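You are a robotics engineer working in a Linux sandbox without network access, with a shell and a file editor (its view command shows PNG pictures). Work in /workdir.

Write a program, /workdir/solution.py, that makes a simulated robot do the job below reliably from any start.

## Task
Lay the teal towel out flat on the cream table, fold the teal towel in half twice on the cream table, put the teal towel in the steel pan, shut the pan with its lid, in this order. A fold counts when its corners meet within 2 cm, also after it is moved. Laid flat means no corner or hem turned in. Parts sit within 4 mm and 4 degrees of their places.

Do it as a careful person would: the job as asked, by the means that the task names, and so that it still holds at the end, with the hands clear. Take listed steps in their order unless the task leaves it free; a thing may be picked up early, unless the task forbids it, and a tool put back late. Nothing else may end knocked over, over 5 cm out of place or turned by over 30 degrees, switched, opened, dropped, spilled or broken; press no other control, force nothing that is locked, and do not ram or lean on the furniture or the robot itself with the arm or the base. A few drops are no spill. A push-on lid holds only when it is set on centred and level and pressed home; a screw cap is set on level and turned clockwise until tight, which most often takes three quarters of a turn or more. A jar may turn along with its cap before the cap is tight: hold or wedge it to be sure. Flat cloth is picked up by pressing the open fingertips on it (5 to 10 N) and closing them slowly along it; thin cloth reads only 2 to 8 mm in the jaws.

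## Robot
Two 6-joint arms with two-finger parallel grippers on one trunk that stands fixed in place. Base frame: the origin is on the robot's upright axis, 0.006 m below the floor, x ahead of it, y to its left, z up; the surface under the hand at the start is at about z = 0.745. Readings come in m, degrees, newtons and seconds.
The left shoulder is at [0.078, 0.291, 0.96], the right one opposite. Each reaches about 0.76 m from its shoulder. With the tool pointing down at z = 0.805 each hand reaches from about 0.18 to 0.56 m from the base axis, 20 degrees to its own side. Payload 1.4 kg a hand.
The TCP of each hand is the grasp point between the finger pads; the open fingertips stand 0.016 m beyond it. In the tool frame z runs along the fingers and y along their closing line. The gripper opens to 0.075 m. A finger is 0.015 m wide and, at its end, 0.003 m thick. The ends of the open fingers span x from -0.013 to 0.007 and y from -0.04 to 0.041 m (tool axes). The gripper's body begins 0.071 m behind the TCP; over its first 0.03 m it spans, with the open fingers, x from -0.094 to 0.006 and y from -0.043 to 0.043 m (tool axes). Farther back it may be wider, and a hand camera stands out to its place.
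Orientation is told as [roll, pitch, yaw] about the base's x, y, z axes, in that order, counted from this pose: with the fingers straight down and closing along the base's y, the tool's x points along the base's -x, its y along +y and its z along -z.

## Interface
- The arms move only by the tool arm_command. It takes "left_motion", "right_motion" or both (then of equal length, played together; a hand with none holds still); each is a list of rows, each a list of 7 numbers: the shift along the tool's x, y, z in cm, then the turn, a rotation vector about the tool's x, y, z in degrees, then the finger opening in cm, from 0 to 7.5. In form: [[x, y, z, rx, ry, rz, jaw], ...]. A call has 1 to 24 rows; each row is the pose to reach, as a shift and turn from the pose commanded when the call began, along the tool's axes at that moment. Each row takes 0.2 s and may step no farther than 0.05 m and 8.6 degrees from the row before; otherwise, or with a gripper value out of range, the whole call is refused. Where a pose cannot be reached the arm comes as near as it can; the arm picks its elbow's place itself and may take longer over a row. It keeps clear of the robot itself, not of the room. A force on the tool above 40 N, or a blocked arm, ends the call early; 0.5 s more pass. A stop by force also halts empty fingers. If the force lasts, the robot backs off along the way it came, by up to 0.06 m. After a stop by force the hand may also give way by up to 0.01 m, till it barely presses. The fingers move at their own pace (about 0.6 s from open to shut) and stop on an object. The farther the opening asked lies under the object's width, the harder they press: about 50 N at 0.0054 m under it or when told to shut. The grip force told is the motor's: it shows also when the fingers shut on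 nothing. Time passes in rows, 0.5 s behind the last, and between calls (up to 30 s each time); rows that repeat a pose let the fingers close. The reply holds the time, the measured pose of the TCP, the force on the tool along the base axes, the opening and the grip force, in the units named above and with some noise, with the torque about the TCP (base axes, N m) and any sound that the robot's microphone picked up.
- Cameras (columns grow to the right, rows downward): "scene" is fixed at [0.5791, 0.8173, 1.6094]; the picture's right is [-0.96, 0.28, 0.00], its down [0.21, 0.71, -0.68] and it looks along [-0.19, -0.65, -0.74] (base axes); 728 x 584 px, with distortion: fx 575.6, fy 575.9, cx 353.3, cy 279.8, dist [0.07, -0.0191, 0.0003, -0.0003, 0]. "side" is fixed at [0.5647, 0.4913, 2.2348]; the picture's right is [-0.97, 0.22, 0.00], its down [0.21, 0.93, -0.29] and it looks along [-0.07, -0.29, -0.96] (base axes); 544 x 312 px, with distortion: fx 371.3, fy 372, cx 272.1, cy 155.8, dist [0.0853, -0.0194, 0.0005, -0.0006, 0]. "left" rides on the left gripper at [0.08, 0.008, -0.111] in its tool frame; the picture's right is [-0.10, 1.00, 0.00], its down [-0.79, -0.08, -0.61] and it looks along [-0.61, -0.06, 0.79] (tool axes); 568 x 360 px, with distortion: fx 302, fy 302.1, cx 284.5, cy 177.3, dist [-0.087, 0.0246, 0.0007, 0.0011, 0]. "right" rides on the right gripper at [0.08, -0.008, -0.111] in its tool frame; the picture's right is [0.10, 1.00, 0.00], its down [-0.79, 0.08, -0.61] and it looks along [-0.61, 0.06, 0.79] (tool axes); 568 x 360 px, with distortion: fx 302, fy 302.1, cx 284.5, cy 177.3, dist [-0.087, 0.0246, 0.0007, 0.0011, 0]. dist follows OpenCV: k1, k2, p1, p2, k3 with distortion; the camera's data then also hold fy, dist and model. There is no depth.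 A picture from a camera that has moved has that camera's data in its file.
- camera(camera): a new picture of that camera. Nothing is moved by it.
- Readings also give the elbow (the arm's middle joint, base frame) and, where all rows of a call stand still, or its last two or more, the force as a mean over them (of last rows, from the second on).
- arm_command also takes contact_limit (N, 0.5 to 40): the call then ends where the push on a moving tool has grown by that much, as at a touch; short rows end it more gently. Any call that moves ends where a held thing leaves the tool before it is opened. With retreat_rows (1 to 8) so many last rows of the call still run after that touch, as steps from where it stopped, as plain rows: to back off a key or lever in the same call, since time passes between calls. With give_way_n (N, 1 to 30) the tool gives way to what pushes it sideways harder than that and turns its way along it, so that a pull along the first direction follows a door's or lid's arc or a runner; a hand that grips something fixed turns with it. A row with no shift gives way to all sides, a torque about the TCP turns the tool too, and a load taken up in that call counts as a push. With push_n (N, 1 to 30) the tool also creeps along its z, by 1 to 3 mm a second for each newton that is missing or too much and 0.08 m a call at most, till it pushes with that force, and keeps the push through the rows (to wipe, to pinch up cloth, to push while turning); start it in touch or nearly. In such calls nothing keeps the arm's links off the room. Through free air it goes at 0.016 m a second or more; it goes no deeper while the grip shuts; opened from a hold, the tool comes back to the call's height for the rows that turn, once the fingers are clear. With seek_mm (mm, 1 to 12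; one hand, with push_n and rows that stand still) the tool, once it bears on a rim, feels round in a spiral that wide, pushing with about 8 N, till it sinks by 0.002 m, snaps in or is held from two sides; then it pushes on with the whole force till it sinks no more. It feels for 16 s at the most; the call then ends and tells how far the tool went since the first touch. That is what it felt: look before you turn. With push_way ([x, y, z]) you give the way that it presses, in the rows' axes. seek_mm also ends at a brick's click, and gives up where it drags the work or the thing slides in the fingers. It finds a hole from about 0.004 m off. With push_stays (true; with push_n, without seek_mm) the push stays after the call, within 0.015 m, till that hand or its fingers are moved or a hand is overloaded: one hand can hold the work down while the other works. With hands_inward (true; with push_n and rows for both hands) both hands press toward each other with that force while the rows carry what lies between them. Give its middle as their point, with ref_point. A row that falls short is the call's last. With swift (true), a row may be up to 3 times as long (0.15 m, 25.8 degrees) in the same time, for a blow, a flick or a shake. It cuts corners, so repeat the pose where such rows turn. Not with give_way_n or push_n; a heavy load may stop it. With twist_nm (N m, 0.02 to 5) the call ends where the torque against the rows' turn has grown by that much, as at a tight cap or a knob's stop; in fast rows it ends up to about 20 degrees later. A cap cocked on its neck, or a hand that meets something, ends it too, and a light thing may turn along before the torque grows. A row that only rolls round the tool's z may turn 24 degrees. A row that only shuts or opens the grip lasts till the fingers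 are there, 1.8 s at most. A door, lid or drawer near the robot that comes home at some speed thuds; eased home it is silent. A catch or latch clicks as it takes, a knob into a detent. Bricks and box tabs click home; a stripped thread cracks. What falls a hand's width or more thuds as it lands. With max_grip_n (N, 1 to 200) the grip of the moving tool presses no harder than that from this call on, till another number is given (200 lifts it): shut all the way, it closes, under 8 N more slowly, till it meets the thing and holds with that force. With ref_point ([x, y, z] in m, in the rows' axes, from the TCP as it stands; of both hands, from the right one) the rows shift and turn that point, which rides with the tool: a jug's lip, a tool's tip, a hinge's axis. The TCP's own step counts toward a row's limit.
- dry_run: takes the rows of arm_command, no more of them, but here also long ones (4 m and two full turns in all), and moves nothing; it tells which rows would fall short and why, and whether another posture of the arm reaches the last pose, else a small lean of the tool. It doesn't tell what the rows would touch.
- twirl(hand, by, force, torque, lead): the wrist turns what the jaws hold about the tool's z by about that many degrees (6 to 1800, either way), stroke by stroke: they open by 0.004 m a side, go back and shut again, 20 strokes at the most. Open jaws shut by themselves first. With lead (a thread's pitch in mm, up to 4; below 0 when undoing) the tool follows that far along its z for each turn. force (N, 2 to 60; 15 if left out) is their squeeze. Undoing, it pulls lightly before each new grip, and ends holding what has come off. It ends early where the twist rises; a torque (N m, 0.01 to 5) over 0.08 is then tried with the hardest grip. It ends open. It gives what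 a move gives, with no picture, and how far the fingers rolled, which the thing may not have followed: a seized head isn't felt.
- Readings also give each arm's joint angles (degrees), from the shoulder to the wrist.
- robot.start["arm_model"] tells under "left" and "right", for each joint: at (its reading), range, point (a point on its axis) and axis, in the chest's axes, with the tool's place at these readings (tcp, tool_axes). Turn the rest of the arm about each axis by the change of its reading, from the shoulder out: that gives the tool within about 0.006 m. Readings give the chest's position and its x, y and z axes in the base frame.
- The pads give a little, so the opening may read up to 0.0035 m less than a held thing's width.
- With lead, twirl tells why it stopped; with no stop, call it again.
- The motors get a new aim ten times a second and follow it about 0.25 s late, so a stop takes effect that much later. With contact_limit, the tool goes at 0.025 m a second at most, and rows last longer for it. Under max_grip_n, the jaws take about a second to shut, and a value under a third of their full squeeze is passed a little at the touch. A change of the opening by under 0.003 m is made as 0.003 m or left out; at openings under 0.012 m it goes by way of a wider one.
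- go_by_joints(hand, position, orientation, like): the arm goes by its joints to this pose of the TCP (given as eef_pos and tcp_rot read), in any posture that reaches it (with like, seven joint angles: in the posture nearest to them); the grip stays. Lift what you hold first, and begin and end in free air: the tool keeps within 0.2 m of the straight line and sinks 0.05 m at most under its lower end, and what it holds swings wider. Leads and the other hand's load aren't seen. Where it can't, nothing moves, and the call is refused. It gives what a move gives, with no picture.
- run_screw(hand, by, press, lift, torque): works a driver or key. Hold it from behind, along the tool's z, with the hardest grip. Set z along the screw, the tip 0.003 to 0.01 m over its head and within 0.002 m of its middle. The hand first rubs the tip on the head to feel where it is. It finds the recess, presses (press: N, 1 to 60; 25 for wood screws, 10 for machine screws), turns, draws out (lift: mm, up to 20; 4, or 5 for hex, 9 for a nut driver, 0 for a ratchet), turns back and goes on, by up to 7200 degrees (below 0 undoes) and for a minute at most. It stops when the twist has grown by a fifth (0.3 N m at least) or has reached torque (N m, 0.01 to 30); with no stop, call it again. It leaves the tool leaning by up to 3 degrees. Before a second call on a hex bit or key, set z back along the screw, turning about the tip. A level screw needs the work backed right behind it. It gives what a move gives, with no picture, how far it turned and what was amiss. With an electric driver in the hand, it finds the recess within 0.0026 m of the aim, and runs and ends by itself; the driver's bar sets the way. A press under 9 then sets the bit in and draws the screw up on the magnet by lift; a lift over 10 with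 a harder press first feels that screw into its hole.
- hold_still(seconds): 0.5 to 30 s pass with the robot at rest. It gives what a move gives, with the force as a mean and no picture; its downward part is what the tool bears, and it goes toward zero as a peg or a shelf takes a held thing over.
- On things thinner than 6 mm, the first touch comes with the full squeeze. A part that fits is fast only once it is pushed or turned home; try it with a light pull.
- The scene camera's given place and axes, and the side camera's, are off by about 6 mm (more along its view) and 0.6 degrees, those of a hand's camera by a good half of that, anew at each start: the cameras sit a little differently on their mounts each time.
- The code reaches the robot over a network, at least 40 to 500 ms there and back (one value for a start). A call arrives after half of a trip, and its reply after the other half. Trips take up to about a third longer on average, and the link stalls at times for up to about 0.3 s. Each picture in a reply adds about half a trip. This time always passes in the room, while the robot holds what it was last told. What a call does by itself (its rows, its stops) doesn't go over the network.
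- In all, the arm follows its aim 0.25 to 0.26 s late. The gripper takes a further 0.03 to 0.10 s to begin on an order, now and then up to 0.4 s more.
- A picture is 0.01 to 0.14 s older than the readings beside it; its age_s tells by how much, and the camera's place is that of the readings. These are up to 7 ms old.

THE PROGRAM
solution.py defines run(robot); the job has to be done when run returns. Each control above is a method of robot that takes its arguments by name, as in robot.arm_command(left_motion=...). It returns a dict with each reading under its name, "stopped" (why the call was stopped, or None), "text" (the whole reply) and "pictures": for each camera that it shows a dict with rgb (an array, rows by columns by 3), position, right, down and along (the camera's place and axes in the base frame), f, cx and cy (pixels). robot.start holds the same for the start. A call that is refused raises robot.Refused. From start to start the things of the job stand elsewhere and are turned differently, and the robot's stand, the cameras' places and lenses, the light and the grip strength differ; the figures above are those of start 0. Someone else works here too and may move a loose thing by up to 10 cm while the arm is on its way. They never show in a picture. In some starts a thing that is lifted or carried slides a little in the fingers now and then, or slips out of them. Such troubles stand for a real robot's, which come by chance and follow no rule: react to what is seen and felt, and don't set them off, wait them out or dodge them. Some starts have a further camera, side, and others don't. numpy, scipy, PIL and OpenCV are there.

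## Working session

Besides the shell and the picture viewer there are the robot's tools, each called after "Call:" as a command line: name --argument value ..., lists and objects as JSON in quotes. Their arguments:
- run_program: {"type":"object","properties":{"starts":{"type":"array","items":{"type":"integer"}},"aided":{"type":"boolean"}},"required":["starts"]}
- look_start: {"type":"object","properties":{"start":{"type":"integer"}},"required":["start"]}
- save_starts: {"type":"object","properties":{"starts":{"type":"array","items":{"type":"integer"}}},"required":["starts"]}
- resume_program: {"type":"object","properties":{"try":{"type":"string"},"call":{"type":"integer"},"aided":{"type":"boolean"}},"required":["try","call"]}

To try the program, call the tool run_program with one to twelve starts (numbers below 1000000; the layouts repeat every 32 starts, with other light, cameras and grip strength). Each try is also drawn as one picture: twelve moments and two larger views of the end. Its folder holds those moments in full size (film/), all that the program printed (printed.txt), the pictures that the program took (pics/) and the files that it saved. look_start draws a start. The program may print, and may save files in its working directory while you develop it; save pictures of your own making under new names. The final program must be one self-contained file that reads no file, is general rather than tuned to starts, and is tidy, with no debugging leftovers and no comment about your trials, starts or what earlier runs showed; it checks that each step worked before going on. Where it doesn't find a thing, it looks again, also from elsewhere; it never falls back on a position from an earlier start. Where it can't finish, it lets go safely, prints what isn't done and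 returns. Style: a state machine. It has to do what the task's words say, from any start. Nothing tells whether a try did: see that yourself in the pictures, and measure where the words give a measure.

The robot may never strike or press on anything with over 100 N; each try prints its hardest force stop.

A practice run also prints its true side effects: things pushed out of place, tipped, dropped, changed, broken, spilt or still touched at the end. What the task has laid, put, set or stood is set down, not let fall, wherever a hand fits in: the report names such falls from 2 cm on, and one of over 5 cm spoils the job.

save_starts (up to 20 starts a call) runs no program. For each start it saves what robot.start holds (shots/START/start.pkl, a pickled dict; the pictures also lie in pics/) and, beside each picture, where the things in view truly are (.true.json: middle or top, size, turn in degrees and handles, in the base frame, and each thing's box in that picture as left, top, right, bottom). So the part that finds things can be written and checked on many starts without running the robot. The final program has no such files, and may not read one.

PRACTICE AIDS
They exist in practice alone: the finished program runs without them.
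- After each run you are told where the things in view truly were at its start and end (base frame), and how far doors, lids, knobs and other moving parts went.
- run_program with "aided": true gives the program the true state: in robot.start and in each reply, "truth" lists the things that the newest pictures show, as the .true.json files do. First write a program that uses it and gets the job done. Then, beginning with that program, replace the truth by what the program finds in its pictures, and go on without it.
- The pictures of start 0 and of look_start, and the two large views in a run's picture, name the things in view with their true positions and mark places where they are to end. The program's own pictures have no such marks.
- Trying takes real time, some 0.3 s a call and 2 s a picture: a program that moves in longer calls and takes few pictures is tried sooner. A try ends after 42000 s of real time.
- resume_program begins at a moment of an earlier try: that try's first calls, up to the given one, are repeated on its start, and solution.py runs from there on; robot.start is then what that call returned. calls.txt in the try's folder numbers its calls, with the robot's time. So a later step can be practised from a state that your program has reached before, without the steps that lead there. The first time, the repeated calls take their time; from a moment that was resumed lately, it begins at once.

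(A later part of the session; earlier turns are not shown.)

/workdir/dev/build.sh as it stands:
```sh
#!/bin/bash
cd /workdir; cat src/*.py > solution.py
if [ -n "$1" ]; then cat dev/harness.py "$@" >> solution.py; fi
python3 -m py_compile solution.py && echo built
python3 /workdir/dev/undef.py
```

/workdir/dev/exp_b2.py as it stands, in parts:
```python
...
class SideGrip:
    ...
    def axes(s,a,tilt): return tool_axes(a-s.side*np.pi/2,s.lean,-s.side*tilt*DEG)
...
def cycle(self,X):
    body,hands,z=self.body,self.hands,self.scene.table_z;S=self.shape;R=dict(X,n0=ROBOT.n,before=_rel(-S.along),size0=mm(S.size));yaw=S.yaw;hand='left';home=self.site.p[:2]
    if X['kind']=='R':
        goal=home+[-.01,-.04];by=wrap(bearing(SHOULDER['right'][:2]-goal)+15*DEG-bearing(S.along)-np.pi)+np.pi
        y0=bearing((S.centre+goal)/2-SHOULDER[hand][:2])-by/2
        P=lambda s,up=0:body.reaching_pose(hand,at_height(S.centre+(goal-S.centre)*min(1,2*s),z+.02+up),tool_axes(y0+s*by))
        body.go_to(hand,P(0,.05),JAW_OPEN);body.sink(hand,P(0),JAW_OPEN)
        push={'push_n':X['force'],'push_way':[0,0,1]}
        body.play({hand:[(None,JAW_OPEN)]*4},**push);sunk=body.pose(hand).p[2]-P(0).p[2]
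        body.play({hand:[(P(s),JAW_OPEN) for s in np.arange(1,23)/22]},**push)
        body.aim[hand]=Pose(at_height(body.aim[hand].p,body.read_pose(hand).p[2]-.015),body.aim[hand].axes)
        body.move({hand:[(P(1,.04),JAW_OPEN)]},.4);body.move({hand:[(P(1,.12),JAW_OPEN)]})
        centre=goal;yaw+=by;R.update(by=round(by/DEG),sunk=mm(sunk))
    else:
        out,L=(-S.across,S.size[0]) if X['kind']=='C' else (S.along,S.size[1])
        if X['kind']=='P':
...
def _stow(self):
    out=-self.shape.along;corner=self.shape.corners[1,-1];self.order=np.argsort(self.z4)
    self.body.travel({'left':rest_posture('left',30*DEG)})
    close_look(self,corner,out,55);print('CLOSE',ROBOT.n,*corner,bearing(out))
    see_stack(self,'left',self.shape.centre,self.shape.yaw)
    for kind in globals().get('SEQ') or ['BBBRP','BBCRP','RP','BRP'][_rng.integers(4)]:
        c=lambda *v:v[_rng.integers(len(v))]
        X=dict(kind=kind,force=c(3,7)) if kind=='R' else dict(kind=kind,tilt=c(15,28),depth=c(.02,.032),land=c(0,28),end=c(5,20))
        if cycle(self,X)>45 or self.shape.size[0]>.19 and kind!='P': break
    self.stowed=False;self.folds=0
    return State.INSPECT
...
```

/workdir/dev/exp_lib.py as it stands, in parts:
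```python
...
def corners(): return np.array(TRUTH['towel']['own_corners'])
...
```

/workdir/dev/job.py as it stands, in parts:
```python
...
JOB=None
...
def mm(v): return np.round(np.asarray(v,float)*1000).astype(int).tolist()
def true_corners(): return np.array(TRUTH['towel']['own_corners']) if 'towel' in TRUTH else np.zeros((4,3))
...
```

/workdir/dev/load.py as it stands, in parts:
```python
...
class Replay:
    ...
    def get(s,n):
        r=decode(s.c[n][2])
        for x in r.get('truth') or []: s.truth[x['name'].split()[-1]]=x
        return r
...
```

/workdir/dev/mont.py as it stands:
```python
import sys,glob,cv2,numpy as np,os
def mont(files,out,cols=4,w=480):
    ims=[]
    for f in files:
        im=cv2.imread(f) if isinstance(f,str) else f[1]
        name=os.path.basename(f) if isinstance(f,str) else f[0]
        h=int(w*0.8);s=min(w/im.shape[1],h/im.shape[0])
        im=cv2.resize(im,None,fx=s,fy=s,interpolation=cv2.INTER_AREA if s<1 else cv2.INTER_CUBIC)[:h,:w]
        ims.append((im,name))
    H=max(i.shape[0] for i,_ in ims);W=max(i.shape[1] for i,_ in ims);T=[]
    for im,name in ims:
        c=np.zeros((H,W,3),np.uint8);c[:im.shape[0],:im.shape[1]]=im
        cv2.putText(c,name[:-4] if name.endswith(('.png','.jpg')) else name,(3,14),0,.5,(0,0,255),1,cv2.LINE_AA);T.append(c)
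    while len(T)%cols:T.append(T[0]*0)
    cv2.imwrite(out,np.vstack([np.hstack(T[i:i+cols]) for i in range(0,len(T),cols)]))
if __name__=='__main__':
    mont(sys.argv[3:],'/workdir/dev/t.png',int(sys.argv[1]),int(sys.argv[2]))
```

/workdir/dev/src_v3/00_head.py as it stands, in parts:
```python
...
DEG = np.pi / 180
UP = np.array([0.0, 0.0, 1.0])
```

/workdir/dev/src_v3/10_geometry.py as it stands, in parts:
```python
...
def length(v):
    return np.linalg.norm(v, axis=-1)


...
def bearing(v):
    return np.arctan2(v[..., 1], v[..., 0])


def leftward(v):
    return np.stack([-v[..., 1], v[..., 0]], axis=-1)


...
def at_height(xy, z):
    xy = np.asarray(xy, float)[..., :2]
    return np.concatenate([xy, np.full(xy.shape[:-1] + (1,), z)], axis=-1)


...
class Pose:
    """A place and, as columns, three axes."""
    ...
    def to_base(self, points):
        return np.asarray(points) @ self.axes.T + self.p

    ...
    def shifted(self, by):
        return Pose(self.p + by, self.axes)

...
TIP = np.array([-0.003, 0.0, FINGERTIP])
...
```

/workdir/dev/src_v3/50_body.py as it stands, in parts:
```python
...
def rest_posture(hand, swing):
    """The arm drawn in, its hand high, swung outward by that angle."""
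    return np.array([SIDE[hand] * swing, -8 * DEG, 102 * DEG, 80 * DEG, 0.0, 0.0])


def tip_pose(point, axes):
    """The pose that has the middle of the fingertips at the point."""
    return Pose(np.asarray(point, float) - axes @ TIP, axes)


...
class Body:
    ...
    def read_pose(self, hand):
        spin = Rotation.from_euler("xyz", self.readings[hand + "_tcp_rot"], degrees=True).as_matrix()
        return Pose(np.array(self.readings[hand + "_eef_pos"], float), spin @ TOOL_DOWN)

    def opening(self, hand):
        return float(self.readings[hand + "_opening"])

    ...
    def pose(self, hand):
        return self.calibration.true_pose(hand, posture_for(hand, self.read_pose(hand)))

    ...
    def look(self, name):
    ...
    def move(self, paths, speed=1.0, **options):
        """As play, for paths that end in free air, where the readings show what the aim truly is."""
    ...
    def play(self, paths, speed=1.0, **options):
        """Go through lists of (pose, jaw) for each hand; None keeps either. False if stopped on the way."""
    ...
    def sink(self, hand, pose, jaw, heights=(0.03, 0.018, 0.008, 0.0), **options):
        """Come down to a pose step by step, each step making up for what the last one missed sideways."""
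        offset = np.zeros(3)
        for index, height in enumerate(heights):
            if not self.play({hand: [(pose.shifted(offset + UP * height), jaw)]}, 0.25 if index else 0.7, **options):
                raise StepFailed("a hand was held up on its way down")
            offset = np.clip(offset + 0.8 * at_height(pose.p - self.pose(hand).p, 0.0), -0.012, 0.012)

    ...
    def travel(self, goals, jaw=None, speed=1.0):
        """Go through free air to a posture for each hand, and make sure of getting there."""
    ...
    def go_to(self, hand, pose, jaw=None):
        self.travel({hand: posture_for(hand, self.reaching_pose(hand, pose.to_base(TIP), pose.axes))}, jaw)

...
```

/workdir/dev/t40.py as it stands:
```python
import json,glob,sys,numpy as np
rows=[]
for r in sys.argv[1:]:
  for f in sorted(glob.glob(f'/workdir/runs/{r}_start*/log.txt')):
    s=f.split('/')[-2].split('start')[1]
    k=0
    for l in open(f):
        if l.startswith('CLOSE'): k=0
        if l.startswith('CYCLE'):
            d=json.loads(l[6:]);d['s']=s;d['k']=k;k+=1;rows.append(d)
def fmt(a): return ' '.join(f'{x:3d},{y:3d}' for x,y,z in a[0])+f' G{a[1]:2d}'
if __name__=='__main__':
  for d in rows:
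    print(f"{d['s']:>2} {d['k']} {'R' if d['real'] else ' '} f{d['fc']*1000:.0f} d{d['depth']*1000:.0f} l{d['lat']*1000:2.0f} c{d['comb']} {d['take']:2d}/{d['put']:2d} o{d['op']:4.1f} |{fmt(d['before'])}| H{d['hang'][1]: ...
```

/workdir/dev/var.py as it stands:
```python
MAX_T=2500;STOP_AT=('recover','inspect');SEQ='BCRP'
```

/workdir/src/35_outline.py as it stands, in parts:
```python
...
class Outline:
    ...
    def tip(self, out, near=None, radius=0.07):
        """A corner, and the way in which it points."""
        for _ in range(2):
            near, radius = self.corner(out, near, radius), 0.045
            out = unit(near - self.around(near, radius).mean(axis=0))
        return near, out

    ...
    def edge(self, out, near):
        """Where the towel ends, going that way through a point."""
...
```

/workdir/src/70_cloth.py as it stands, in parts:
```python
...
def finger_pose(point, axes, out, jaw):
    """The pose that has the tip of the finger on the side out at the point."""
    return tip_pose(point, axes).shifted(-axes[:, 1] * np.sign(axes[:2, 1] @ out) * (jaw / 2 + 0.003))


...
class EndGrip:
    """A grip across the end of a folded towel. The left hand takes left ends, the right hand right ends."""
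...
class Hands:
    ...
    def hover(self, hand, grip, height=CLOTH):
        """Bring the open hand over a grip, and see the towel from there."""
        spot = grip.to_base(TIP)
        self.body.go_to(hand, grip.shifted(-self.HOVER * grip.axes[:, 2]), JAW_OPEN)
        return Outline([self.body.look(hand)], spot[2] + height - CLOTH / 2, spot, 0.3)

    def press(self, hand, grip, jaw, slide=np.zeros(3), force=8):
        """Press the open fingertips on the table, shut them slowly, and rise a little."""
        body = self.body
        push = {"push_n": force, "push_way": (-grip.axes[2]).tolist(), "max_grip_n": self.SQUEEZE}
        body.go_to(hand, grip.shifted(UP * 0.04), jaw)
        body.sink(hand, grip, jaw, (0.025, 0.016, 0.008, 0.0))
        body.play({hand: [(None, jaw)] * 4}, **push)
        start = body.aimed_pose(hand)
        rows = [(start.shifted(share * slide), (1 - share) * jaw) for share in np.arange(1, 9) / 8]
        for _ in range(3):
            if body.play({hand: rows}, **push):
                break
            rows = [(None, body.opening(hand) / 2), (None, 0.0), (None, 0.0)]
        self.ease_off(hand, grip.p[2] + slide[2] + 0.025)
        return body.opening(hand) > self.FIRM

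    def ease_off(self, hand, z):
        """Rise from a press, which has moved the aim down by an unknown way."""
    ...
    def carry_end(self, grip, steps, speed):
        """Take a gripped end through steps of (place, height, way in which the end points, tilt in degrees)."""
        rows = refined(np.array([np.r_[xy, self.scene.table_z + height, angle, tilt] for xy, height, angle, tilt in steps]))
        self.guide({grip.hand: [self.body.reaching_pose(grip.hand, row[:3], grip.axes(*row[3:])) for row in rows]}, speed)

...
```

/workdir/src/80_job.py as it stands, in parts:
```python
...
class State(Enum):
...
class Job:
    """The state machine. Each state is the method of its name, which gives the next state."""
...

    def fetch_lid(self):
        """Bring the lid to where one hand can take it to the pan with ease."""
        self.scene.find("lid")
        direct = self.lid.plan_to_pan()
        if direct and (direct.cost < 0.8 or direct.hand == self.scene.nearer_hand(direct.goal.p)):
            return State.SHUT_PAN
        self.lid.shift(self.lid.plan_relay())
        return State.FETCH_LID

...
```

```bash
cd /workdir && tail -n 8 runs/055_start11/log.txt | cut -c1-250; cat dev/load.py; cat dev/show.py
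```

```text
1 t688 STOW 
CLOSE 4 0.42213565227034533 0.022057790658161353 -1.5907936039461381
   FAILED at 7 take_side:2233 < cycle:2255 < _stow:2286
STOW: no grip
7 stop at recover
real 8 cpu 1
import glob,pickle,json,sys,time
sys.path.insert(0,'/workdir/dev')
from mont import mont
for f in sorted(glob.glob('/workdir/src/*.py')): exec(compile(open(f).read(),f,'exec'))
np.set_printoptions(precision=3,suppress=True,linewidth=200)
SHOTS=sorted(int(f.split('/')[-1]) for f in glob.glob('/workdir/shots/*'))
def shot(s):
    d=pickle.load(open(f'/workdir/shots/{s}/start.pkl','rb'))
    t=json.load(open(f'/workdir/shots/{s}/pics/000_scene.true.json'))['things']
    return d,{x['name'].split()[-1]:x for x in t}
def rpose(d,h): return Pose(np.array(d[h+'_eef_pos']),Rotation.from_euler('xyz',d[h+'_tcp_rot'],degrees=True).as_matrix()@TOOL_DOWN)
def calls(run):
    out=[]
    with open(f'/workdir/runs/{run}/calls.pkl','rb') as f:
        while True:
            try: out.append(pickle.load(f))
            except EOFError: return out
def decode(r):
    r=dict(r);r['pictures']={k:dict(v,rgb=cv2.imdecode(v['rgb'],1)) for k,v in r['pictures'].items()};return r
class Replay:
    class Refused(Exception):pass
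    def __init__(s,run):
        s.c=calls(run);s.n=0;s.truth={};s.start=s.get(0)
    def get(s,n):
        r=decode(s.c[n][2])
        for x in r.get('truth') or []: s.truth[x['name'].split()[-1]]=x
        return r
    def __getattr__(s,name):
        def call(**kw):
            s.n+=1;assert s.c[s.n][0]==name,(s.n,name);return s.get(s.n)
        return call
def picture_at(R,b,n):
    k=n
    while 'left_eef_pos' not in R.c[k][2]:k-=1
    b.readings=R.c[k][2];R.n=n-1;p=b.look(R.c[n][1]['camera']);p.n=n;p.readings=b.readings;return p
import io,zlib,os,re
def snaps(run):
    out={}
    with open(f'/workdir/runs/{run}/snaps.pkl','rb') as f:
        while True:
            try:n,b=pickle.load(f);out[n]=b
            except EOFError:return out
class _U(pickle.Unpickler):
    def persistent_load(s,k): return s.R if k=='ROBOT' else globals()[k]
def job_at(run,n,R=None):
    S=snaps(run);k=max(x for x in S if x<=n);u=_U(io.BytesIO(zlib.decompress(S[k])));u.R=R or Replay(run);u.R.n=k;return u.load(),u.R
def runs(k): return [os.path.basename(d) for d in sorted(glob.glob(f'/workdir/runs/{k}_*'))]
def logs(run,word): return [int(m.group(1)) for m in re.finditer(r'^ *(\d+) (?:t\d+ )?'+word,open(f'/workdir/runs/{run}/log.txt').read(),re.M)]
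def pics(R,b,lo,hi): return [picture_at(R,b,n) for n in range(lo,hi+1) if R.c[n][0]=='camera']
dbg=dbg_lid=dbg_shape=dbg_end=lambda *a:None
exec(open('/workdir/dev/load.py').read())
# usage: show.py cols w run:from-to[:cam] ...
ims=[]
for a in sys.argv[3:]:
    a=a.split(':');C=calls(a[0].replace('_','_start'))
    for part in a[1].split(','):
        lo,hi=(part.split('-')*2)[:2]
        for n in range(int(lo),min(int(hi)+1,len(C))):
            for k,v in C[n][2]['pictures'].items():
                if len(a)>2 and k[0] not in a[2]:continue
                im=cv2.imdecode(v['rgb'],1)[...,::-1]
                if k=='scene' and len(a)>2 and 'z' in a[2]:
                    p=Picture(k,dict(v,rgb=im[...,::-1]));lab,m=ndimage.label(p.towel)
                    if m:
                        r,c=np.nonzero(lab==np.bincount(lab.ravel())[1:].argmax()+1);w=max(130,np.ptp(c)//2+15,int(np.ptp(r)*.63)+15);h=int(w*.8)
                        im=np.pad(im,((300,300),(300,300),(0,0)));y=(r.min()+r.max())//2+300;x=(c.min()+c.max())//2+300;im=im[y-h:y+h,x-w:x+w]
                if k!='scene' and len(a)>2 and 'c' in a[2]:im=im[10:270,122:447]
                ims.append((f'{a[0]} {n}',np.ascontiguousarray(im)))
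mont(ims,'/workdir/dev/t.png',int(sys.argv[1]),int(sys.argv[2]))
```

```bash
cd /workdir && python3 - <<'EOF'
p='dev/exp_b2.py';s=open(p).read()
s=s.replace("if X['kind']=='R':\n","if X['kind'] in 'RS':\n")
s=s.replace("        y0=bearing(","        if X['kind']=='S': by=0;goal=home\n        y0=bearing(")
s=s.replace("if kind=='R' else","if kind in 'RS' else").replace("['BBBRP','BBCRP','RP','BRP']","['SBBBRP','SBBCRP','RP','SBRP']")
open(p,'w').write(s)
EOF
echo "MAX_T=2500;STOP_AT=('recover','inspect');SEQ='SBCRP'" > dev/var.py; dev/build.sh dev/var.py dev/exp_b2.py dev/snap.py dev/job.py
```

```text
built
undefined set() set() unused set()
```

Call:
resume_program --try "046_start11" --call 391 --aided true

```text
start 11: the program ran to its end; ended at 755 s after 37 calls; force stops 0; side effects: none; picture: runs/056_start11/film.png
truly, at the start (base frame, m): teal towel middle [0.391, -0.135, 0.771], its own corners [[0.479, -0.072, 0.756], [0.402, -0.22, 0.753], [0.45, -0.175, 0.793], [0.278, -0.04, 0.753]], 26% lying open; cream table top [0.468, -0.143, 0.75], turned -99.0 degrees; steel pan top [0.409, -0.467, 0.754], turned 40.0 degrees; steel pan middle [0.409, -0.467, 0.78], turned 40.0 degrees; clear pan lid middle [0.476, 0.196, 0.77], turned -138.0 degrees
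truly, at the end (base frame, m): teal towel middle [0.42, -0.017, 0.765], its own corners [[0.515, -0.074, 0.753], [0.508, -0.086, 0.763], [0.511, -0.088, 0.755], [0.495, -0.117, 0.753]], 25% lying open; cream table top [0.468, -0.143, 0.75], turned -99.0 degrees; steel pan top [0.409, -0.467, 0.754], turned 40.0 degrees; steel pan middle [0.409, -0.467, 0.78], turned 40.0 degrees; clear pan lid middle [0.372, 0.362, 0.77], turned -94.0 degrees
```

```bash
cd /workdir && cat > dev/t41.py <<'EOF'
import sys
__name__='x';exec(open('/workdir/dev/t40.py').read())
for d in rows:
    X=f"F{d['force']} by{d['by']} sunk{d['sunk']}" if d['kind'] in 'RS' else f"t{d['tilt']} d{d['depth']*1000:.0f} L{d['land']:2d} e{d['end']:2d} o{d['op']:4.1f} H{d['hang'][1]:2d} D{d['down'][1]:2d}"
    print(f"{d['s']:>2} {d['n']:3d} {d['kind']} {X:33s}|{fmt(d['before'])}|{fmt(d['after'])}| {d['size'][0]}x{d['size'][1]} {d['dyaw']}",*d.get('put',[]))
EOF
python3 dev/t41.py 056; grep CYCLE runs/056_start11/log.txt | tail -1; python3 dev/show.py 4 420 056_11:1-37
```

```text
11  19 S F7 by0 sunk-6                    |-12, -2   0,  2   0, -2  -8, 10 G14|-12, -2   0,  2   0, -2  -7, 11 G14| 150x228 0
11  37 B t28 d20 L 0 e 5 o 8.9 H32 D47    |-12, -2   0,  2   0, -2  -7, 11 G14| 12, 29  -8,-14   8, 15   5, 17 G47| 158x223 10
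CYCLE {"kind": "B", "tilt": 28, "depth": 0.02, "land": 0, "end": 5, "n0": 19, "before": [[[-12, -2, 2], [0, 2, 5], [0, -2, 10], [-7, 11, 18]], 14], "size0": [150, 228], "hang": [[[5, 24, 87], [-5, -6, 73], [6, 5, 111], [6, -5, 140]], 32], "op": 8.9, "take": 0, "down": [[[11, 28, 2], [-8, -14, 2], [8, 14, 4], [4, 16, 12]], 47], "n": 37, "after": [[[12, 29, 2], [-8, -14, 2], [8, 15, 4], [5, 17, 12]], 47], "size": [158, 223], "dyaw": 10, "off": [1, -1]}
```

View /workdir/dev/t.png

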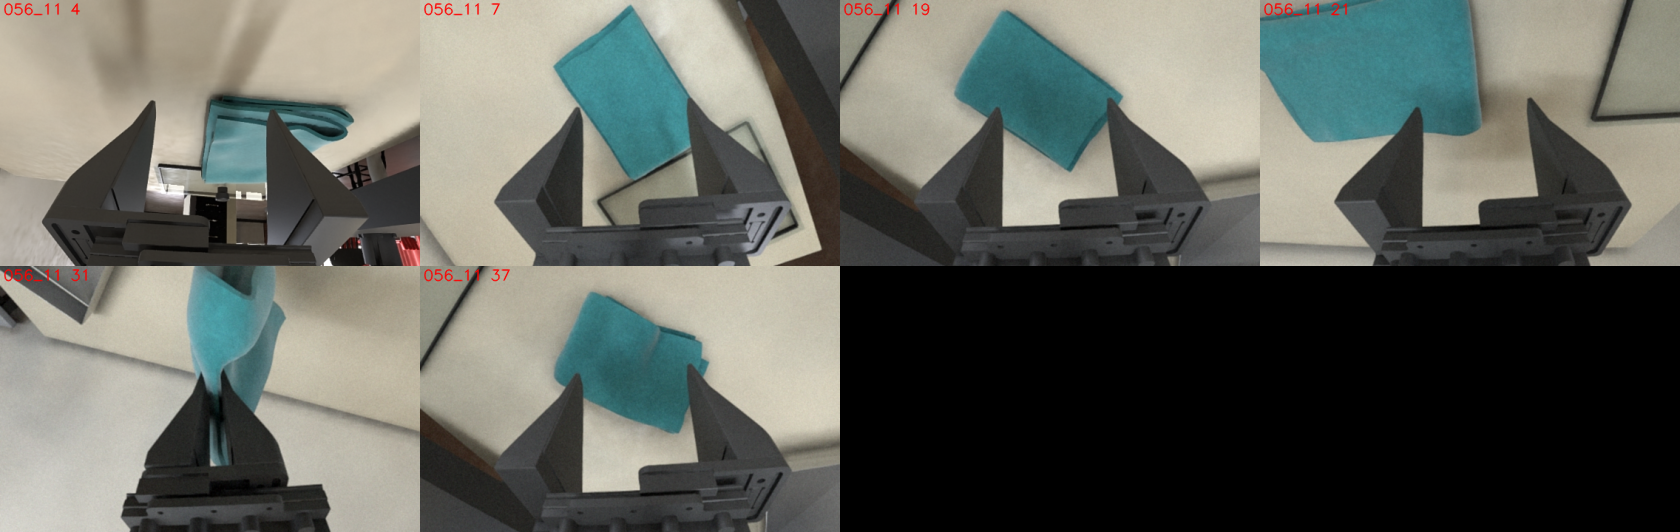

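```bash
cd /workdir && python3 - <<'EOF'
import sys
sys.argv=['',"054"];__name__='x';exec(open('/workdir/dev/t40.py').read())
f3=lambda a:' '.join(f'{x:3d},{y:3d},{z-a[0][1][2]:3d}' for x,y,z in a[0])
for d in sorted(rows,key=lambda d:d['fc']):
    if d['k']==0 and d['fc']<.05: print(f"{d['s']:>2} {d['n']} f{d['fc']*1000:.0f} d{d['depth']*1000:.0f} l{d['lat']*1000:2.0f} c{d['comb']} {d['put']:2d} o{d['op']:4.1f} H|{f3(d['hang'])}| D{d['down'][0][1][2]}|{f3(d['down'])}| A {d['after'][0][0]} G{d['after'][1]}")
EOF
python3 dev/show.py 4 420 054_0:595-612:r 054_1:244-258:r 054_8:728-745:r
```

```text
 0 301 f32 d45 l25 c0 15 o 8.4 H|  4,  1, -6   2,  0,  0  -2,  0, 16 -18, -2, 24| D27| 39, 38,-22  -1, -6,  0   1,  6, 20 -14,  6, 28| A [40, 62, 2] G79
 0 606 f32 d32 l 0 c0 15 o 8.0 H|  6,-14,-11   0, -4,  0   0,  4, -4  -9, -4, 11| D33| 11, -5,-31   1, -3,  0  -1,  3, -5  -7,  3, 13| A [22, 36, 2] G49
 1 260 f32 d32 l 0 c0 15 o 8.5 H| -3,  0,-14   1, -1,  0  -1,  0, 13  -7,  0, 16| D32| -9,-11,-20   1, -2,  0  -1,  2, 17  -7,  3, 21| A [-1, 10, 1] G13
 1 920 f32 d32 l 0 c0  0 o 8.3 H| -9, -1, -5   1, -3,  0  -1,  3,  0  -8, -2, 18| D22|-12, -4,-10   0, -6,  0   0,  6,  4  -1,  4, 23| A [-4, 15, 1] G19
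14 255 f32 d45 l 0 c0  0 o 8.5 H|  2,-11, -4  -3,  3,  0   3, -3,  0   0,-13, 27| D27|  8, -3,-13  -2,  3,  0   2, -3,  0  14, -2, 26| A [10, 10, 2] G25
21 688 f32 d32 l 0 c1  0 o 8.7 H|  0,  5, -6   4,  4,  0  -4, -4, 11  -7,  6,  4| D31| -5,  1, -3   0,  1,  0   0, -1, 17  -8,  5, 10| A [-10, 0, 6] G19
 3 318 f32 d32 l25 c1  0 o 8.4 H|  8, -3, 12   0, -1,  0   0,  1, 21  -3, -1, 28| D15|  8, -3,  8  -5, -7,  0   5,  7, 24   5,  8, 31| A [3, -5, 16] G17
 8 751 f32 d32 l25 c1 15 o18.0 H| 10,  9,-18   3,  2,  0  -3, -2,  2  -8, 14,  6| D47|  5, 13,-35   6, -1,  0  -6,  1,  8  -5, 16,  5| A [3, 38, 5] G39
 1 571 f44 d32 l25 c0  0 o 8.7 H|-10,-11, -9  -4, -3,  0   4,  3, -2 -14, -6, 23| D31| -2, -5,-15  -2, -3,  0   2,  3, -3  -5,  0, 27| A [6, 18, 1] G21
13 695 f44 d45 l25 c0  0 o 8.3 H|  8, -7,-21   5,  2,  0  -5, -2, 17 -32,  8, -6| D40|  8,-15,-26   3,  2,  0  -3, -2, 18 -35,  5,  2| A [16, 13, 2] G53
20 280 f44 d32 l 0 c0  0 o 8.4 H| -4, -6,  8  -1, -3,  0   1,  3, 19 -13,  4, 36| D20|-19,-22,  0   1, -2,  0  -1,  2, 14  -9,  5, 35| A [-17, -5, 9] G28
21 298 f44 d45 l25 c0 15 o 8.4 H| -5, -2,-10   6,  5,  0  -6, -5, 19  -7,  1, 18| D41|  2,  0,-16   4,  0,  0  -4,  0, 26  -6,  6, 22| A [7, 22, 4] G31
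 6 673 f44 d45 l 0 c0 15 o 9.1 H| -3, -7, -5  10,  7,  0 -10, -7, 23 -21,  2, 18| D30| -4,-10,  0   9,  3,  0  -9, -3, 30 -19,  4, 24| A [10, 11, 5] G24
 7 324 f44 d32 l25 c1 15 o 8.3 H| -7, -4,-12   1,  0,  0  -1,  0, 12  -2,  5, 15| D31|-10, -5, -8  -1, -4,  0   1,  4, 18  -1, 10, 21| A [-4, 10, 7] G14
```

View /workdir/dev/t.png

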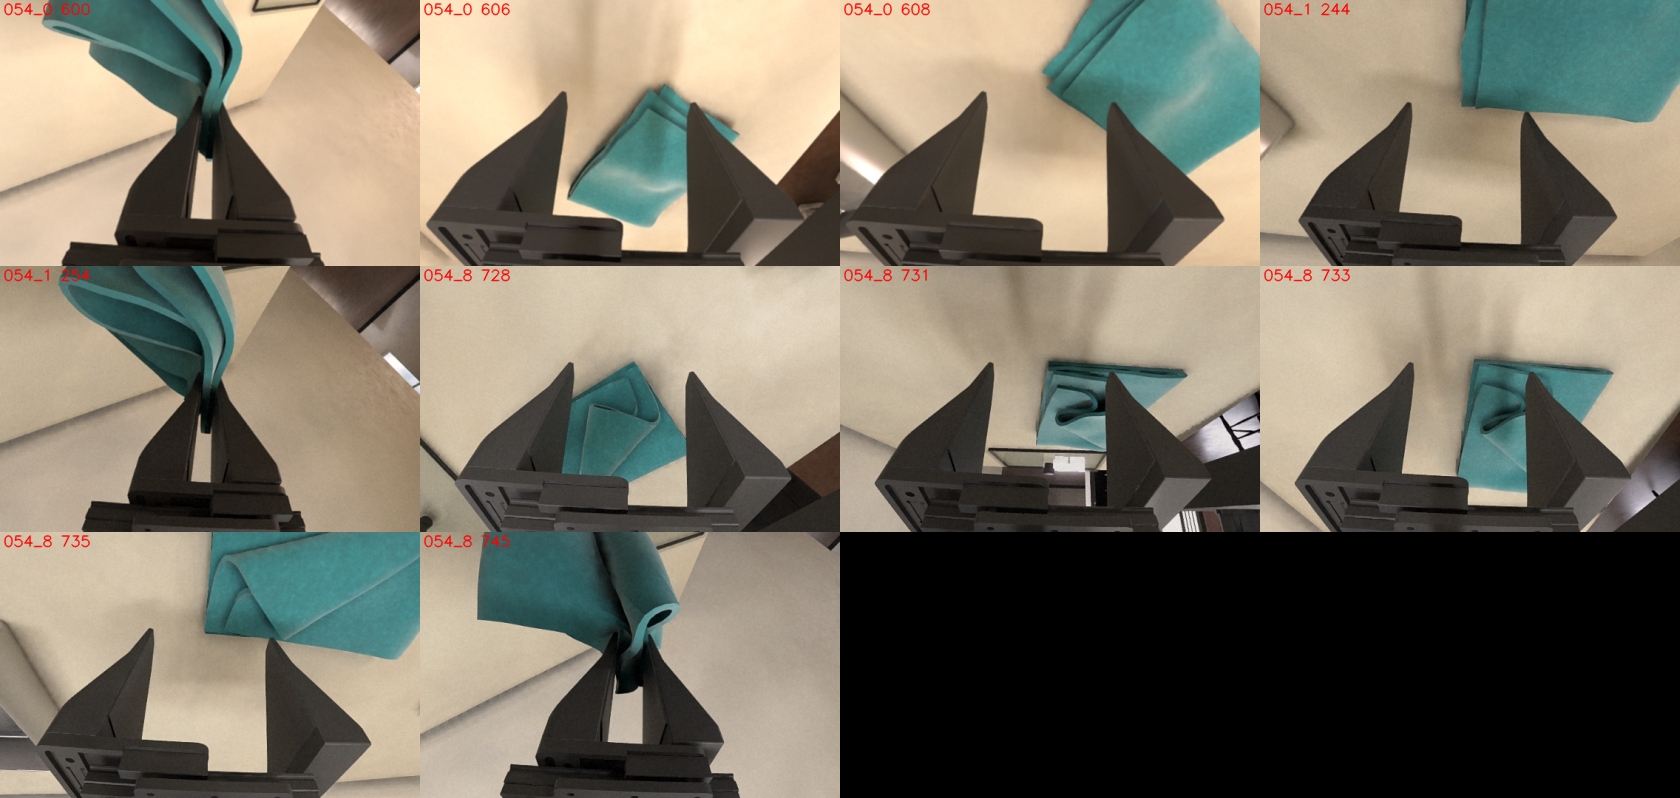

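```bash
cd /workdir && cat > dev/exp_p.py <<'EOF'
def tr(tag,out,org):
    b=JOB.body;z=JOB.scene.table_z;c=(true_corners()-UP*z)[JOB.order];p=b.pose('right');f=p.to_base(TIP)+p.axes[:,1]*np.sign(p.axes[:2,1]@out)*b.opening('right')/2-UP*z
    g=lambda v:'%3d,%3d,%3d'%tuple(mm([(v[:2]-org)@leftward(out),-(v[:2]-org)@out,v[2]]))
    print(f"~{ROBOT.n:3d} {tag:8s} o{b.opening('right')*1000:4.1f} F {g(f)} |",' '.join(g(v) for v in c),'G',mm(length(c[:,None,:2]-c[:,:2]).max()))
def begin(self):
    global b,H,z,out,ang
    b,H,z=self.body,self.hands,self.scene.table_z;out=-self.shape.along;ang=bearing(out);self.order=np.argsort(self.z4)
    b.travel({'left':rest_posture('left',30*DEG)})
def find_edge(self,fc,corner):
    g=EndGrip('right',0,fc);inward=-leftward(out)
    o=H.hover('right',tip_pose(at_height(corner+inward*fc,z),g.axes(ang,0)),.02)
    corner=o.corner(out-inward,corner);return g,corner,o.edge(out,corner+inward*fc)
def FP(g,edge,inside,h,tilt,jaw): return finger_pose(at_height(edge-out*inside,z+h),g.axes(ang,tilt),out,jaw),jaw
def touch(g,edge,inside,tilt,jaw,force):
    p,_=FP(g,edge,inside,0,tilt,jaw);push={'push_n':force,'push_way':(-p.axes[2]).tolist(),'max_grip_n':40}
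    b.go_to('right',p.shifted(UP*.04),jaw);b.sink('right',p,jaw,(.025,.016,.008,0.));b.play({'right':[(None,jaw)]*4},**push);return push
MAX_T=2500;STOP_AT=('recover','fetch_lid','inspect')
EOF
cat > dev/var.py <<'EOF'
def _stow(self):
    begin(self);g,corner,edge=find_edge(self,.03,self.shape.corners[1,-1]);T=42
    push=touch(g,edge,-.012,T,.075,3);tr('touch',out,edge)
    for i in (.002,.012,.022,.032):
        b.play({'right':[FP(g,edge,i,0,T,.075)]},.1,**push);b.look('right');tr(f'in{i}',out,edge)
    for j in (.05,.035,.02,0):
        b.play({'right':[FP(g,edge,.036,0,T,j)]*2},.1,**push);b.look('right');tr(f'j{j}',out,edge)
    return State.INSPECT
Job.stow=_stow
EOF
dev/build.sh dev/exp_p.py dev/var.py dev/snap.py dev/job.py; cat > dev/p.sh <<'EOF'
#!/bin/bash
cd /workdir; r=$(ls runs | tail -1); grep -v "^real" runs/$r/log.txt | tail -n ${2:-40} | cut -c1-170; python3 dev/show.py 5 330 ${r/start/}:1-200:${1:-rc}
EOF
chmod +x dev/p.sh
```

```text
built
undefined set() set() unused set()
```

Call:
resume_program --try "046_start11" --call 391 --aided true

```text
start 11: the program ran to its end; ended at 713 s after 26 calls; force stops 0; side effects: face towel is still touched; picture: runs/057_start11/film.png
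truly, at the start (base frame, m): teal towel middle [0.391, -0.135, 0.771], its own corners [[0.479, -0.072, 0.756], [0.402, -0.22, 0.753], [0.45, -0.175, 0.793], [0.278, -0.04, 0.753]], 26% lying open; cream table top [0.468, -0.143, 0.75], turned -99.0 degrees; steel pan top [0.409, -0.467, 0.754], turned 40.0 degrees; steel pan middle [0.409, -0.467, 0.78], turned 40.0 degrees; clear pan lid middle [0.476, 0.196, 0.77], turned -138.0 degrees
truly, at the end (base frame, m): teal towel middle [0.354, 0.133, 0.764], its own corners [[0.411, 0.073, 0.759], [0.414, 0.046, 0.8], [0.425, 0.055, 0.777], [0.424, 0.064, 0.769]], 24% lying open; cream table top [0.468, -0.143, 0.75], turned -99.0 degrees; steel pan top [0.409, -0.467, 0.754], turned 40.0 degrees; steel pan middle [0.409, -0.467, 0.78], turned 40.0 degrees; clear pan lid middle [0.372, 0.362, 0.77], turned -94.0 degrees
```

```bash
cd /workdir && dev/p.sh
```

```text
1 t688 STOW 
~ 10 touch    o74.9 F   1,-10,  3 |  20,  2,  2  33,  5,  5  32,  2, 10  25, 14, 18 G 14
~ 12 in0.002  o75.0 F   2, -4,  2 |  20,  2,  2  33,  5,  5  32,  2, 10  25, 14, 18 G 14
~ 14 in0.012  o75.0 F   5, 12,  3 |  20, 13,  2  31, 10,  5  31,  6, 10  26, 17, 18 G 13
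~ 16 in0.022  o75.0 F   5, 15,  2 |  21, 16,  2  33, 12,  5  33,  8, 10  27, 19, 18 G 14
~ 18 in0.032  o75.0 F   7, 24,  3 |  22, 25,  2  34, 19, 12  35, 16, 17  27, 24, 30 G 16
~ 20 j0.05    o49.5 F   7, 37,  3 |  19, 42,  2  31, 28, 14  34, 23, 22  25, 25, 40 G 24
~ 22 j0.035   o35.3 F   7, 42,  3 |  19, 46,  2  31, 32, 14  32, 26, 21  23, 24, 46 G 24
~ 24 j0.02    o20.5 F   8, 46,  4 |  18, 48,  3  31, 39, 14  32, 31, 23  22, 26, 47 G 22
~ 26 j0       o12.8 F   9, 50,  8 |  19, 53,  8  32, 44, 18  33, 35, 26  22, 26, 49 G 27
26 stop at inspect
```

View /workdir/dev/t.png

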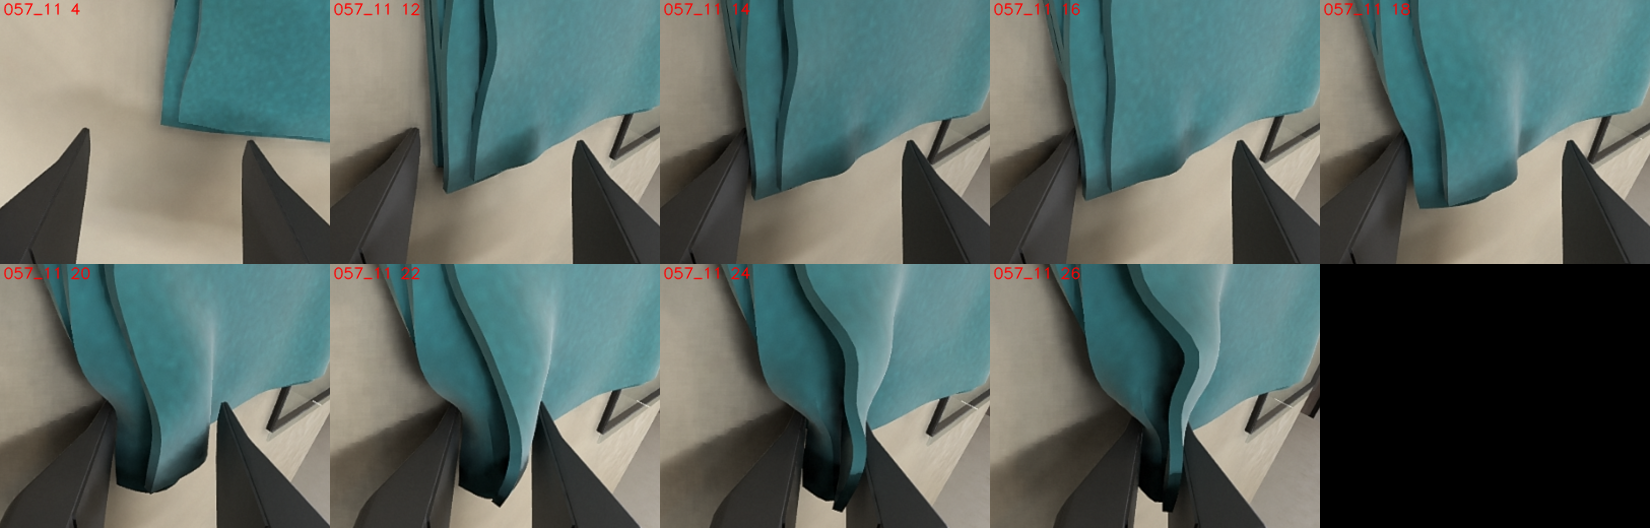

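```bash
cd /workdir && cat > dev/exp_t.py <<'EOF'
def _stow(self):
    begin(self);g,corner,edge=find_edge(self,X['fc'],self.shape.corners[1,-1]);I,J=X['inset'],X['jaw'];T=X.get('tilt',0)
    push=touch(g,edge,I,T,J,X.get('force',8));b.look('right');tr('touch',out,edge)
    s0=X.get('slide',.5)
    b.play({'right':[FP(g,edge,I+s0*J*s,0,T,J*(1-s)) for s in np.arange(1,5)/8]},**push);b.look('right');tr('half',out,edge)
    b.play({'right':[FP(g,edge,I+s0*J*s,0,T,J*(1-s)) for s in np.arange(5,9)/8]},**push);b.look('right');tr('shut',out,edge)
    H.ease_off('right',z+.045);b.look('right');tr('up',out,edge)
    start=b.tip('right')[:2];edge=edge+[.03,-.04];spot=edge-out*(I+J);over=(spot-.08*out,.24,ang,0)
    H.carry_end(g,[(start,.03,ang,T),(start-.01*out,.12,ang,0),over],.5);b.look('right');tr('hang',out,b.tip('right')[:2])
    L=.222-I-J+.02;ov=X.get('over',.012)
    H.carry_end(g,[over,(spot-out*(L-.03),L+.005,ang,0),(spot-out*(L-.03)*.65,.78*L,ang,0),(spot-out*(L-.03)*.2,.5*L,ang,0),(spot+out*ov,.04,ang,X.get('lt',0))],.5);b.look('right');tr('low',out,edge)
    b.play({'right':[FP(g,edge,I+J,.008,T,0)]},.2);b.look('right');tr('down',out,edge)
    push['push_n']=X.get('f2',4)
    b.play({'right':[(None,0)]*4},**push);tr('pressed',out,edge)
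    b.play({'right':[FP(g,edge,I+J*(1-s),.008,T,max(J*s,.012)) for s in np.arange(1,5)/8]},**push);b.look('right');tr('half',out,edge)
    b.play({'right':[FP(g,edge,I+J*(1-s),.008,T,J*s) for s in np.arange(5,9)/8]+[FP(g,edge,I-.012,.008,T,J)]},**push);b.look('right');tr('open',out,edge)
    b.aim['right']=Pose(at_height(b.aim['right'].p,b.read_pose('right').p[2]-.015),b.aim['right'].axes)
    b.move({'right':[FP(g,edge,I,.1,0,.075)]},.4);b.look('right');tr('after',out,edge)
    return State.INSPECT
Job.stow=_stow
EOF
cat > dev/y.sh <<'EOF'
#!/bin/bash
cd /workdir; echo "X=dict($1)" > dev/var.py; dev/build.sh dev/exp_p.py dev/var.py dev/${2:-exp_t}.py dev/snap.py dev/job.py | grep -v "^built" | grep -v "undefined set() set() unused set()"
EOF
chmod +x dev/y.sh; dev/y.sh 'fc=.03,inset=.022,jaw=.06'
```

```text
(no output)
```

Call:
resume_program --try "046_start11" --call 391 --aided true

```text
start 11: the program ran to its end; ended at 724 s after 32 calls; force stops 0; side effects: none; picture: runs/058_start11/film.png
truly, at the start (base frame, m): teal towel middle [0.391, -0.135, 0.771], its own corners [[0.479, -0.072, 0.756], [0.402, -0.22, 0.753], [0.45, -0.175, 0.793], [0.278, -0.04, 0.753]], 26% lying open; cream table top [0.468, -0.143, 0.75], turned -99.0 degrees; steel pan top [0.409, -0.467, 0.754], turned 40.0 degrees; steel pan middle [0.409, -0.467, 0.78], turned 40.0 degrees; clear pan lid middle [0.476, 0.196, 0.77], turned -138.0 degrees
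truly, at the end (base frame, m): teal towel middle [0.399, 0.118, 0.765], its own corners [[0.461, 0.069, 0.753], [0.442, 0.011, 0.763], [0.448, 0.005, 0.757], [0.45, 0.011, 0.753]], 24% lying open; cream table top [0.468, -0.143, 0.75], turned -99.0 degrees; steel pan top [0.409, -0.467, 0.754], turned 40.0 degrees; steel pan middle [0.409, -0.467, 0.78], turned 40.0 degrees; clear pan lid middle [0.372, 0.362, 0.77], turned -94.0 degrees
```

```bash
cd /workdir && dev/p.sh
```

```text
1 t688 STOW 
~ 11 touch    o58.9 F   2, 26, 13 |  20,  3,  1  33,  6,  7  31,  3, 12  23, 15, 16 G 14
~ 13 half     o30.1 F   3, 42, 13 |  21, 14,  1  34, 17,  6  32, 13, 12  22, 25, 18 G 16
~ 15 shut     o13.7 F   7, 57, 14 |  27, 27,  1  39, 30,  5  38, 26, 10  27, 39, 18 G 17
~ 19 up       o13.5 F   7, 57, 23 |  28, 30,  1  40, 33,  4  39, 27,  9  29, 40, 17 G 16
~ 21 hang     o12.5 F   1, -6,224 |  35,  5,184  42,-13,192  42,-16,198  26,-16,214 G 23
~ 23 low      o11.5 F   3, 76, 50 |  27, 73,  2  37, 65,  7  39, 63, 14  26, 69, 35 G 16
~ 25 down     o11.3 F   2, 79, 23 |  41, 82,  2  35, 49,  2  37, 48,  8  26, 63, 19 G 34
~ 26 pressed  o11.3 F   2, 79, 22 |  41, 82,  2  35, 49,  3  37, 48,  8  26, 63, 19 G 34
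~ 28 half     o29.7 F   6, 65, 16 |  37, 84,  2  37, 50,  3  38, 42,  6  27, 52, 13 G 42
~ 30 open     o59.6 F   7, 36, 12 |  37, 87,  2  38, 37,  2  36, 30,  6  28, 35, 12 G 57
~ 32 after    o72.7 F   0, 24, 89 |  39, 89,  2  29, 31,  2  27, 25,  6  21, 31, 12 G 65
32 stop at inspect
```

View /workdir/dev/t.png

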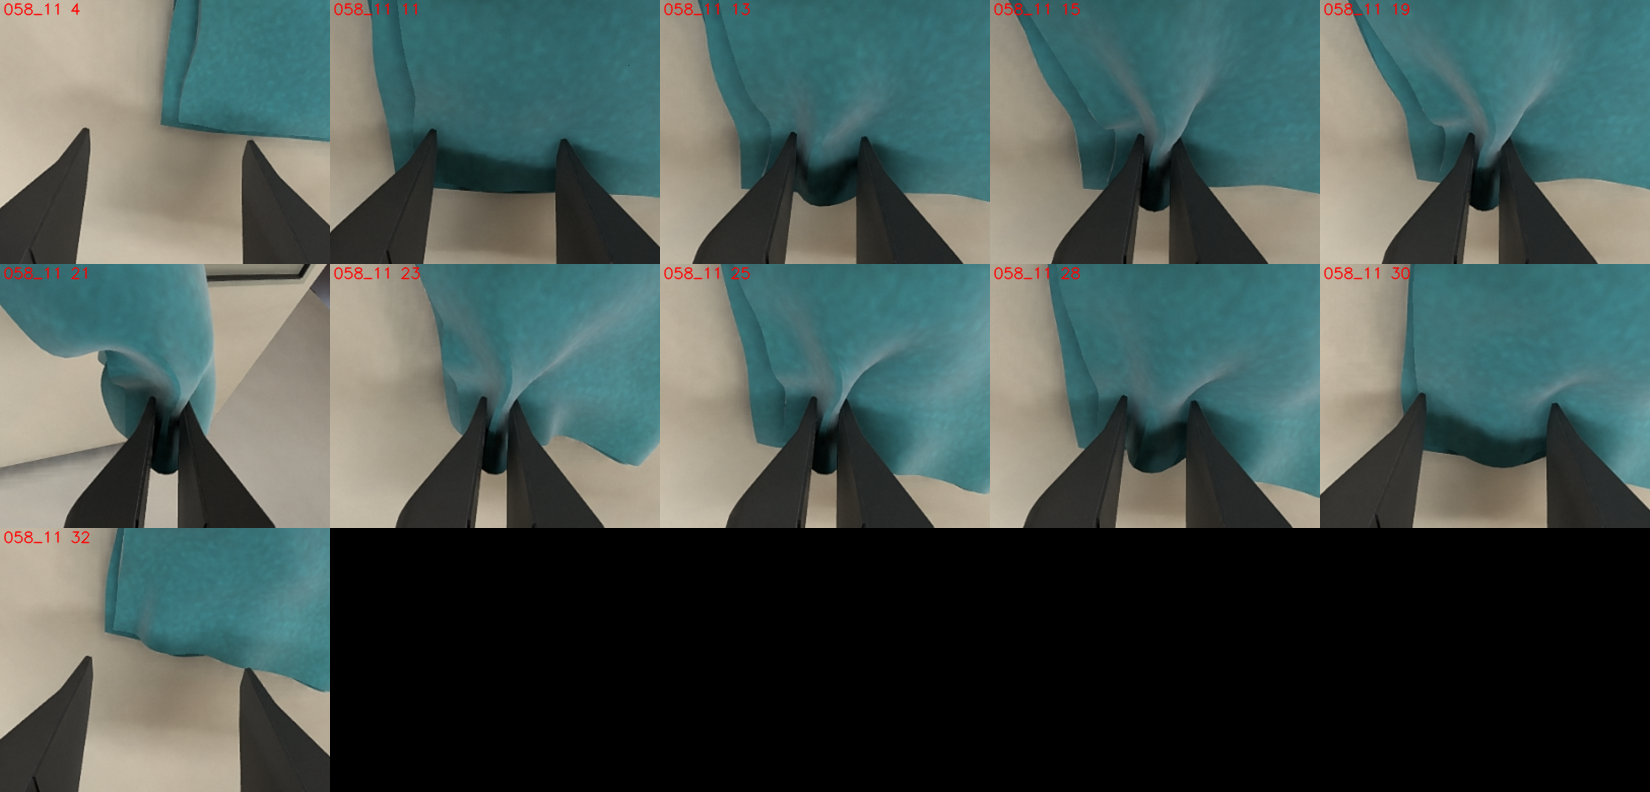

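```bash
cd /workdir && python3 - <<'EOF'
p='dev/exp_t.py';s=open(p).read()
a=s.index("    L=.222");e=s.index("    push['push_n']")
s=s[:a]+'''    L=.222-I-J+.02;ov=X.get('over',.012);lt=X.get('lt',0)
    low=(spot+out*ov,.05,ang,lt)
    H.carry_end(g,[over,(spot-out*(L-.03),L+.015,ang,0),(spot-out*(L-.03)*.65,.85*L,ang,0),(spot-out*(L-.03)*.2,.55*L,ang,lt/2),low],.5);b.look('right');tr('low',out,edge)
    m=(spot+out*ov*.4,.028,ang,lt);H.carry_end(g,[low,m],.2);b.look('right');tr('mid',out,edge)
    m2=(spot,.014,ang,lt);H.carry_end(g,[m,m2],.2);b.look('right');tr('mid2',out,edge)
    b.play({'right':[FP(g,edge,I+J,.008,T,0)]},.2);b.look('right');tr('down',out,edge)
'''+s[e:]
s=s.replace("b.look('right');tr('half',out,edge)","tr('half',out,edge)").replace("b.look('right');tr('up',out,edge)","0").replace("b.look('right');tr('touch'","tr('touch'")
open(p,'w').write(s)
EOF
dev/y.sh 'fc=.03,inset=.018,jaw=.06,lt=-40,over=.02'
```

```text
(no output)
```

Call:
resume_program --try "046_start11" --call 391 --aided true

```text
start 11: the program ran to its end; ended at 726 s after 31 calls; force stops 0; side effects: none; picture: runs/059_start11/film.png
truly, at the start (base frame, m): teal towel middle [0.391, -0.135, 0.771], its own corners [[0.479, -0.072, 0.756], [0.402, -0.22, 0.753], [0.45, -0.175, 0.793], [0.278, -0.04, 0.753]], 26% lying open; cream table top [0.468, -0.143, 0.75], turned -99.0 degrees; steel pan top [0.409, -0.467, 0.754], turned 40.0 degrees; steel pan middle [0.409, -0.467, 0.78], turned 40.0 degrees; clear pan lid middle [0.476, 0.196, 0.77], turned -138.0 degrees
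truly, at the end (base frame, m): teal towel middle [0.363, 0.114, 0.764], its own corners [[0.392, 0.003, 0.753], [0.437, -0.002, 0.753], [0.404, 0.0, 0.758], [0.405, 0.006, 0.753]], 28% lying open; cream table top [0.468, -0.143, 0.75], turned -99.0 degrees; steel pan top [0.409, -0.467, 0.754], turned 40.0 degrees; steel pan middle [0.409, -0.467, 0.78], turned 40.0 degrees; clear pan lid middle [0.372, 0.362, 0.77], turned -94.0 degrees
```

```bash
cd /workdir && dev/p.sh
```

```text
1 t688 STOW 
~ 10 touch    o58.9 F   1, 22, 13 |  20,  8,  1  33, 10,  7  31,  7, 12  22, 18, 15 G 14
~ 11 half     o29.7 F   2, 36, 18 |  20, 13,  1  32, 14,  6  31,  9, 12  22, 28, 19 G 21
~ 13 shut     o 5.3 F   3, 52, 14 |  20, 12,  2  32, 14,  6  31,  9, 11  22, 35, 16 G 28
~ 17 hang     o 4.4 F   0, -2,224 | -10,-115,  2   3,-113,  5   3,-118, 13  21, -3,211 G 117
~ 19 low      o 4.3 F   5, 67, 58 | -13, 39,  2   0, 40,  5  -1, 36, 10  22, 55, 48 G 39
~ 21 mid      o 4.3 F  -1, 68, 30 | -12, 40,  1   0, 43,  2  -1, 39,  8  15, 54, 24 G 31
~ 23 mid2     o 4.6 F   1, 72, 22 | -12, 41,  1   0, 45,  1   0, 40,  7  16, 56, 19 G 32
~ 25 down     o 4.5 F   3, 74, 18 | -12, 42,  1  -1, 46,  1  -1, 41,  7  18, 59,  9 G 35
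~ 26 pressed  o 4.5 F   3, 76, 15 | -12, 42,  1  -1, 46,  1  -1, 42,  7  18, 59,  8 G 35
~ 27 half     o29.7 F   6, 63, 10 | -15, 41,  1  -5, 45,  0  -2, 40,  5  15, 46,  2 G 31
~ 29 open     o60.4 F   6, 27,  6 | -24, 28,  2 -12, 32,  1 -13, 26,  3  11, 21,  2 G 36
~ 31 after    o72.5 F  -1, 24, 91 | -29, 24,  2 -16, 27,  2 -17, 21,  7  16, 20,  2 G 45
31 stop at inspect
```

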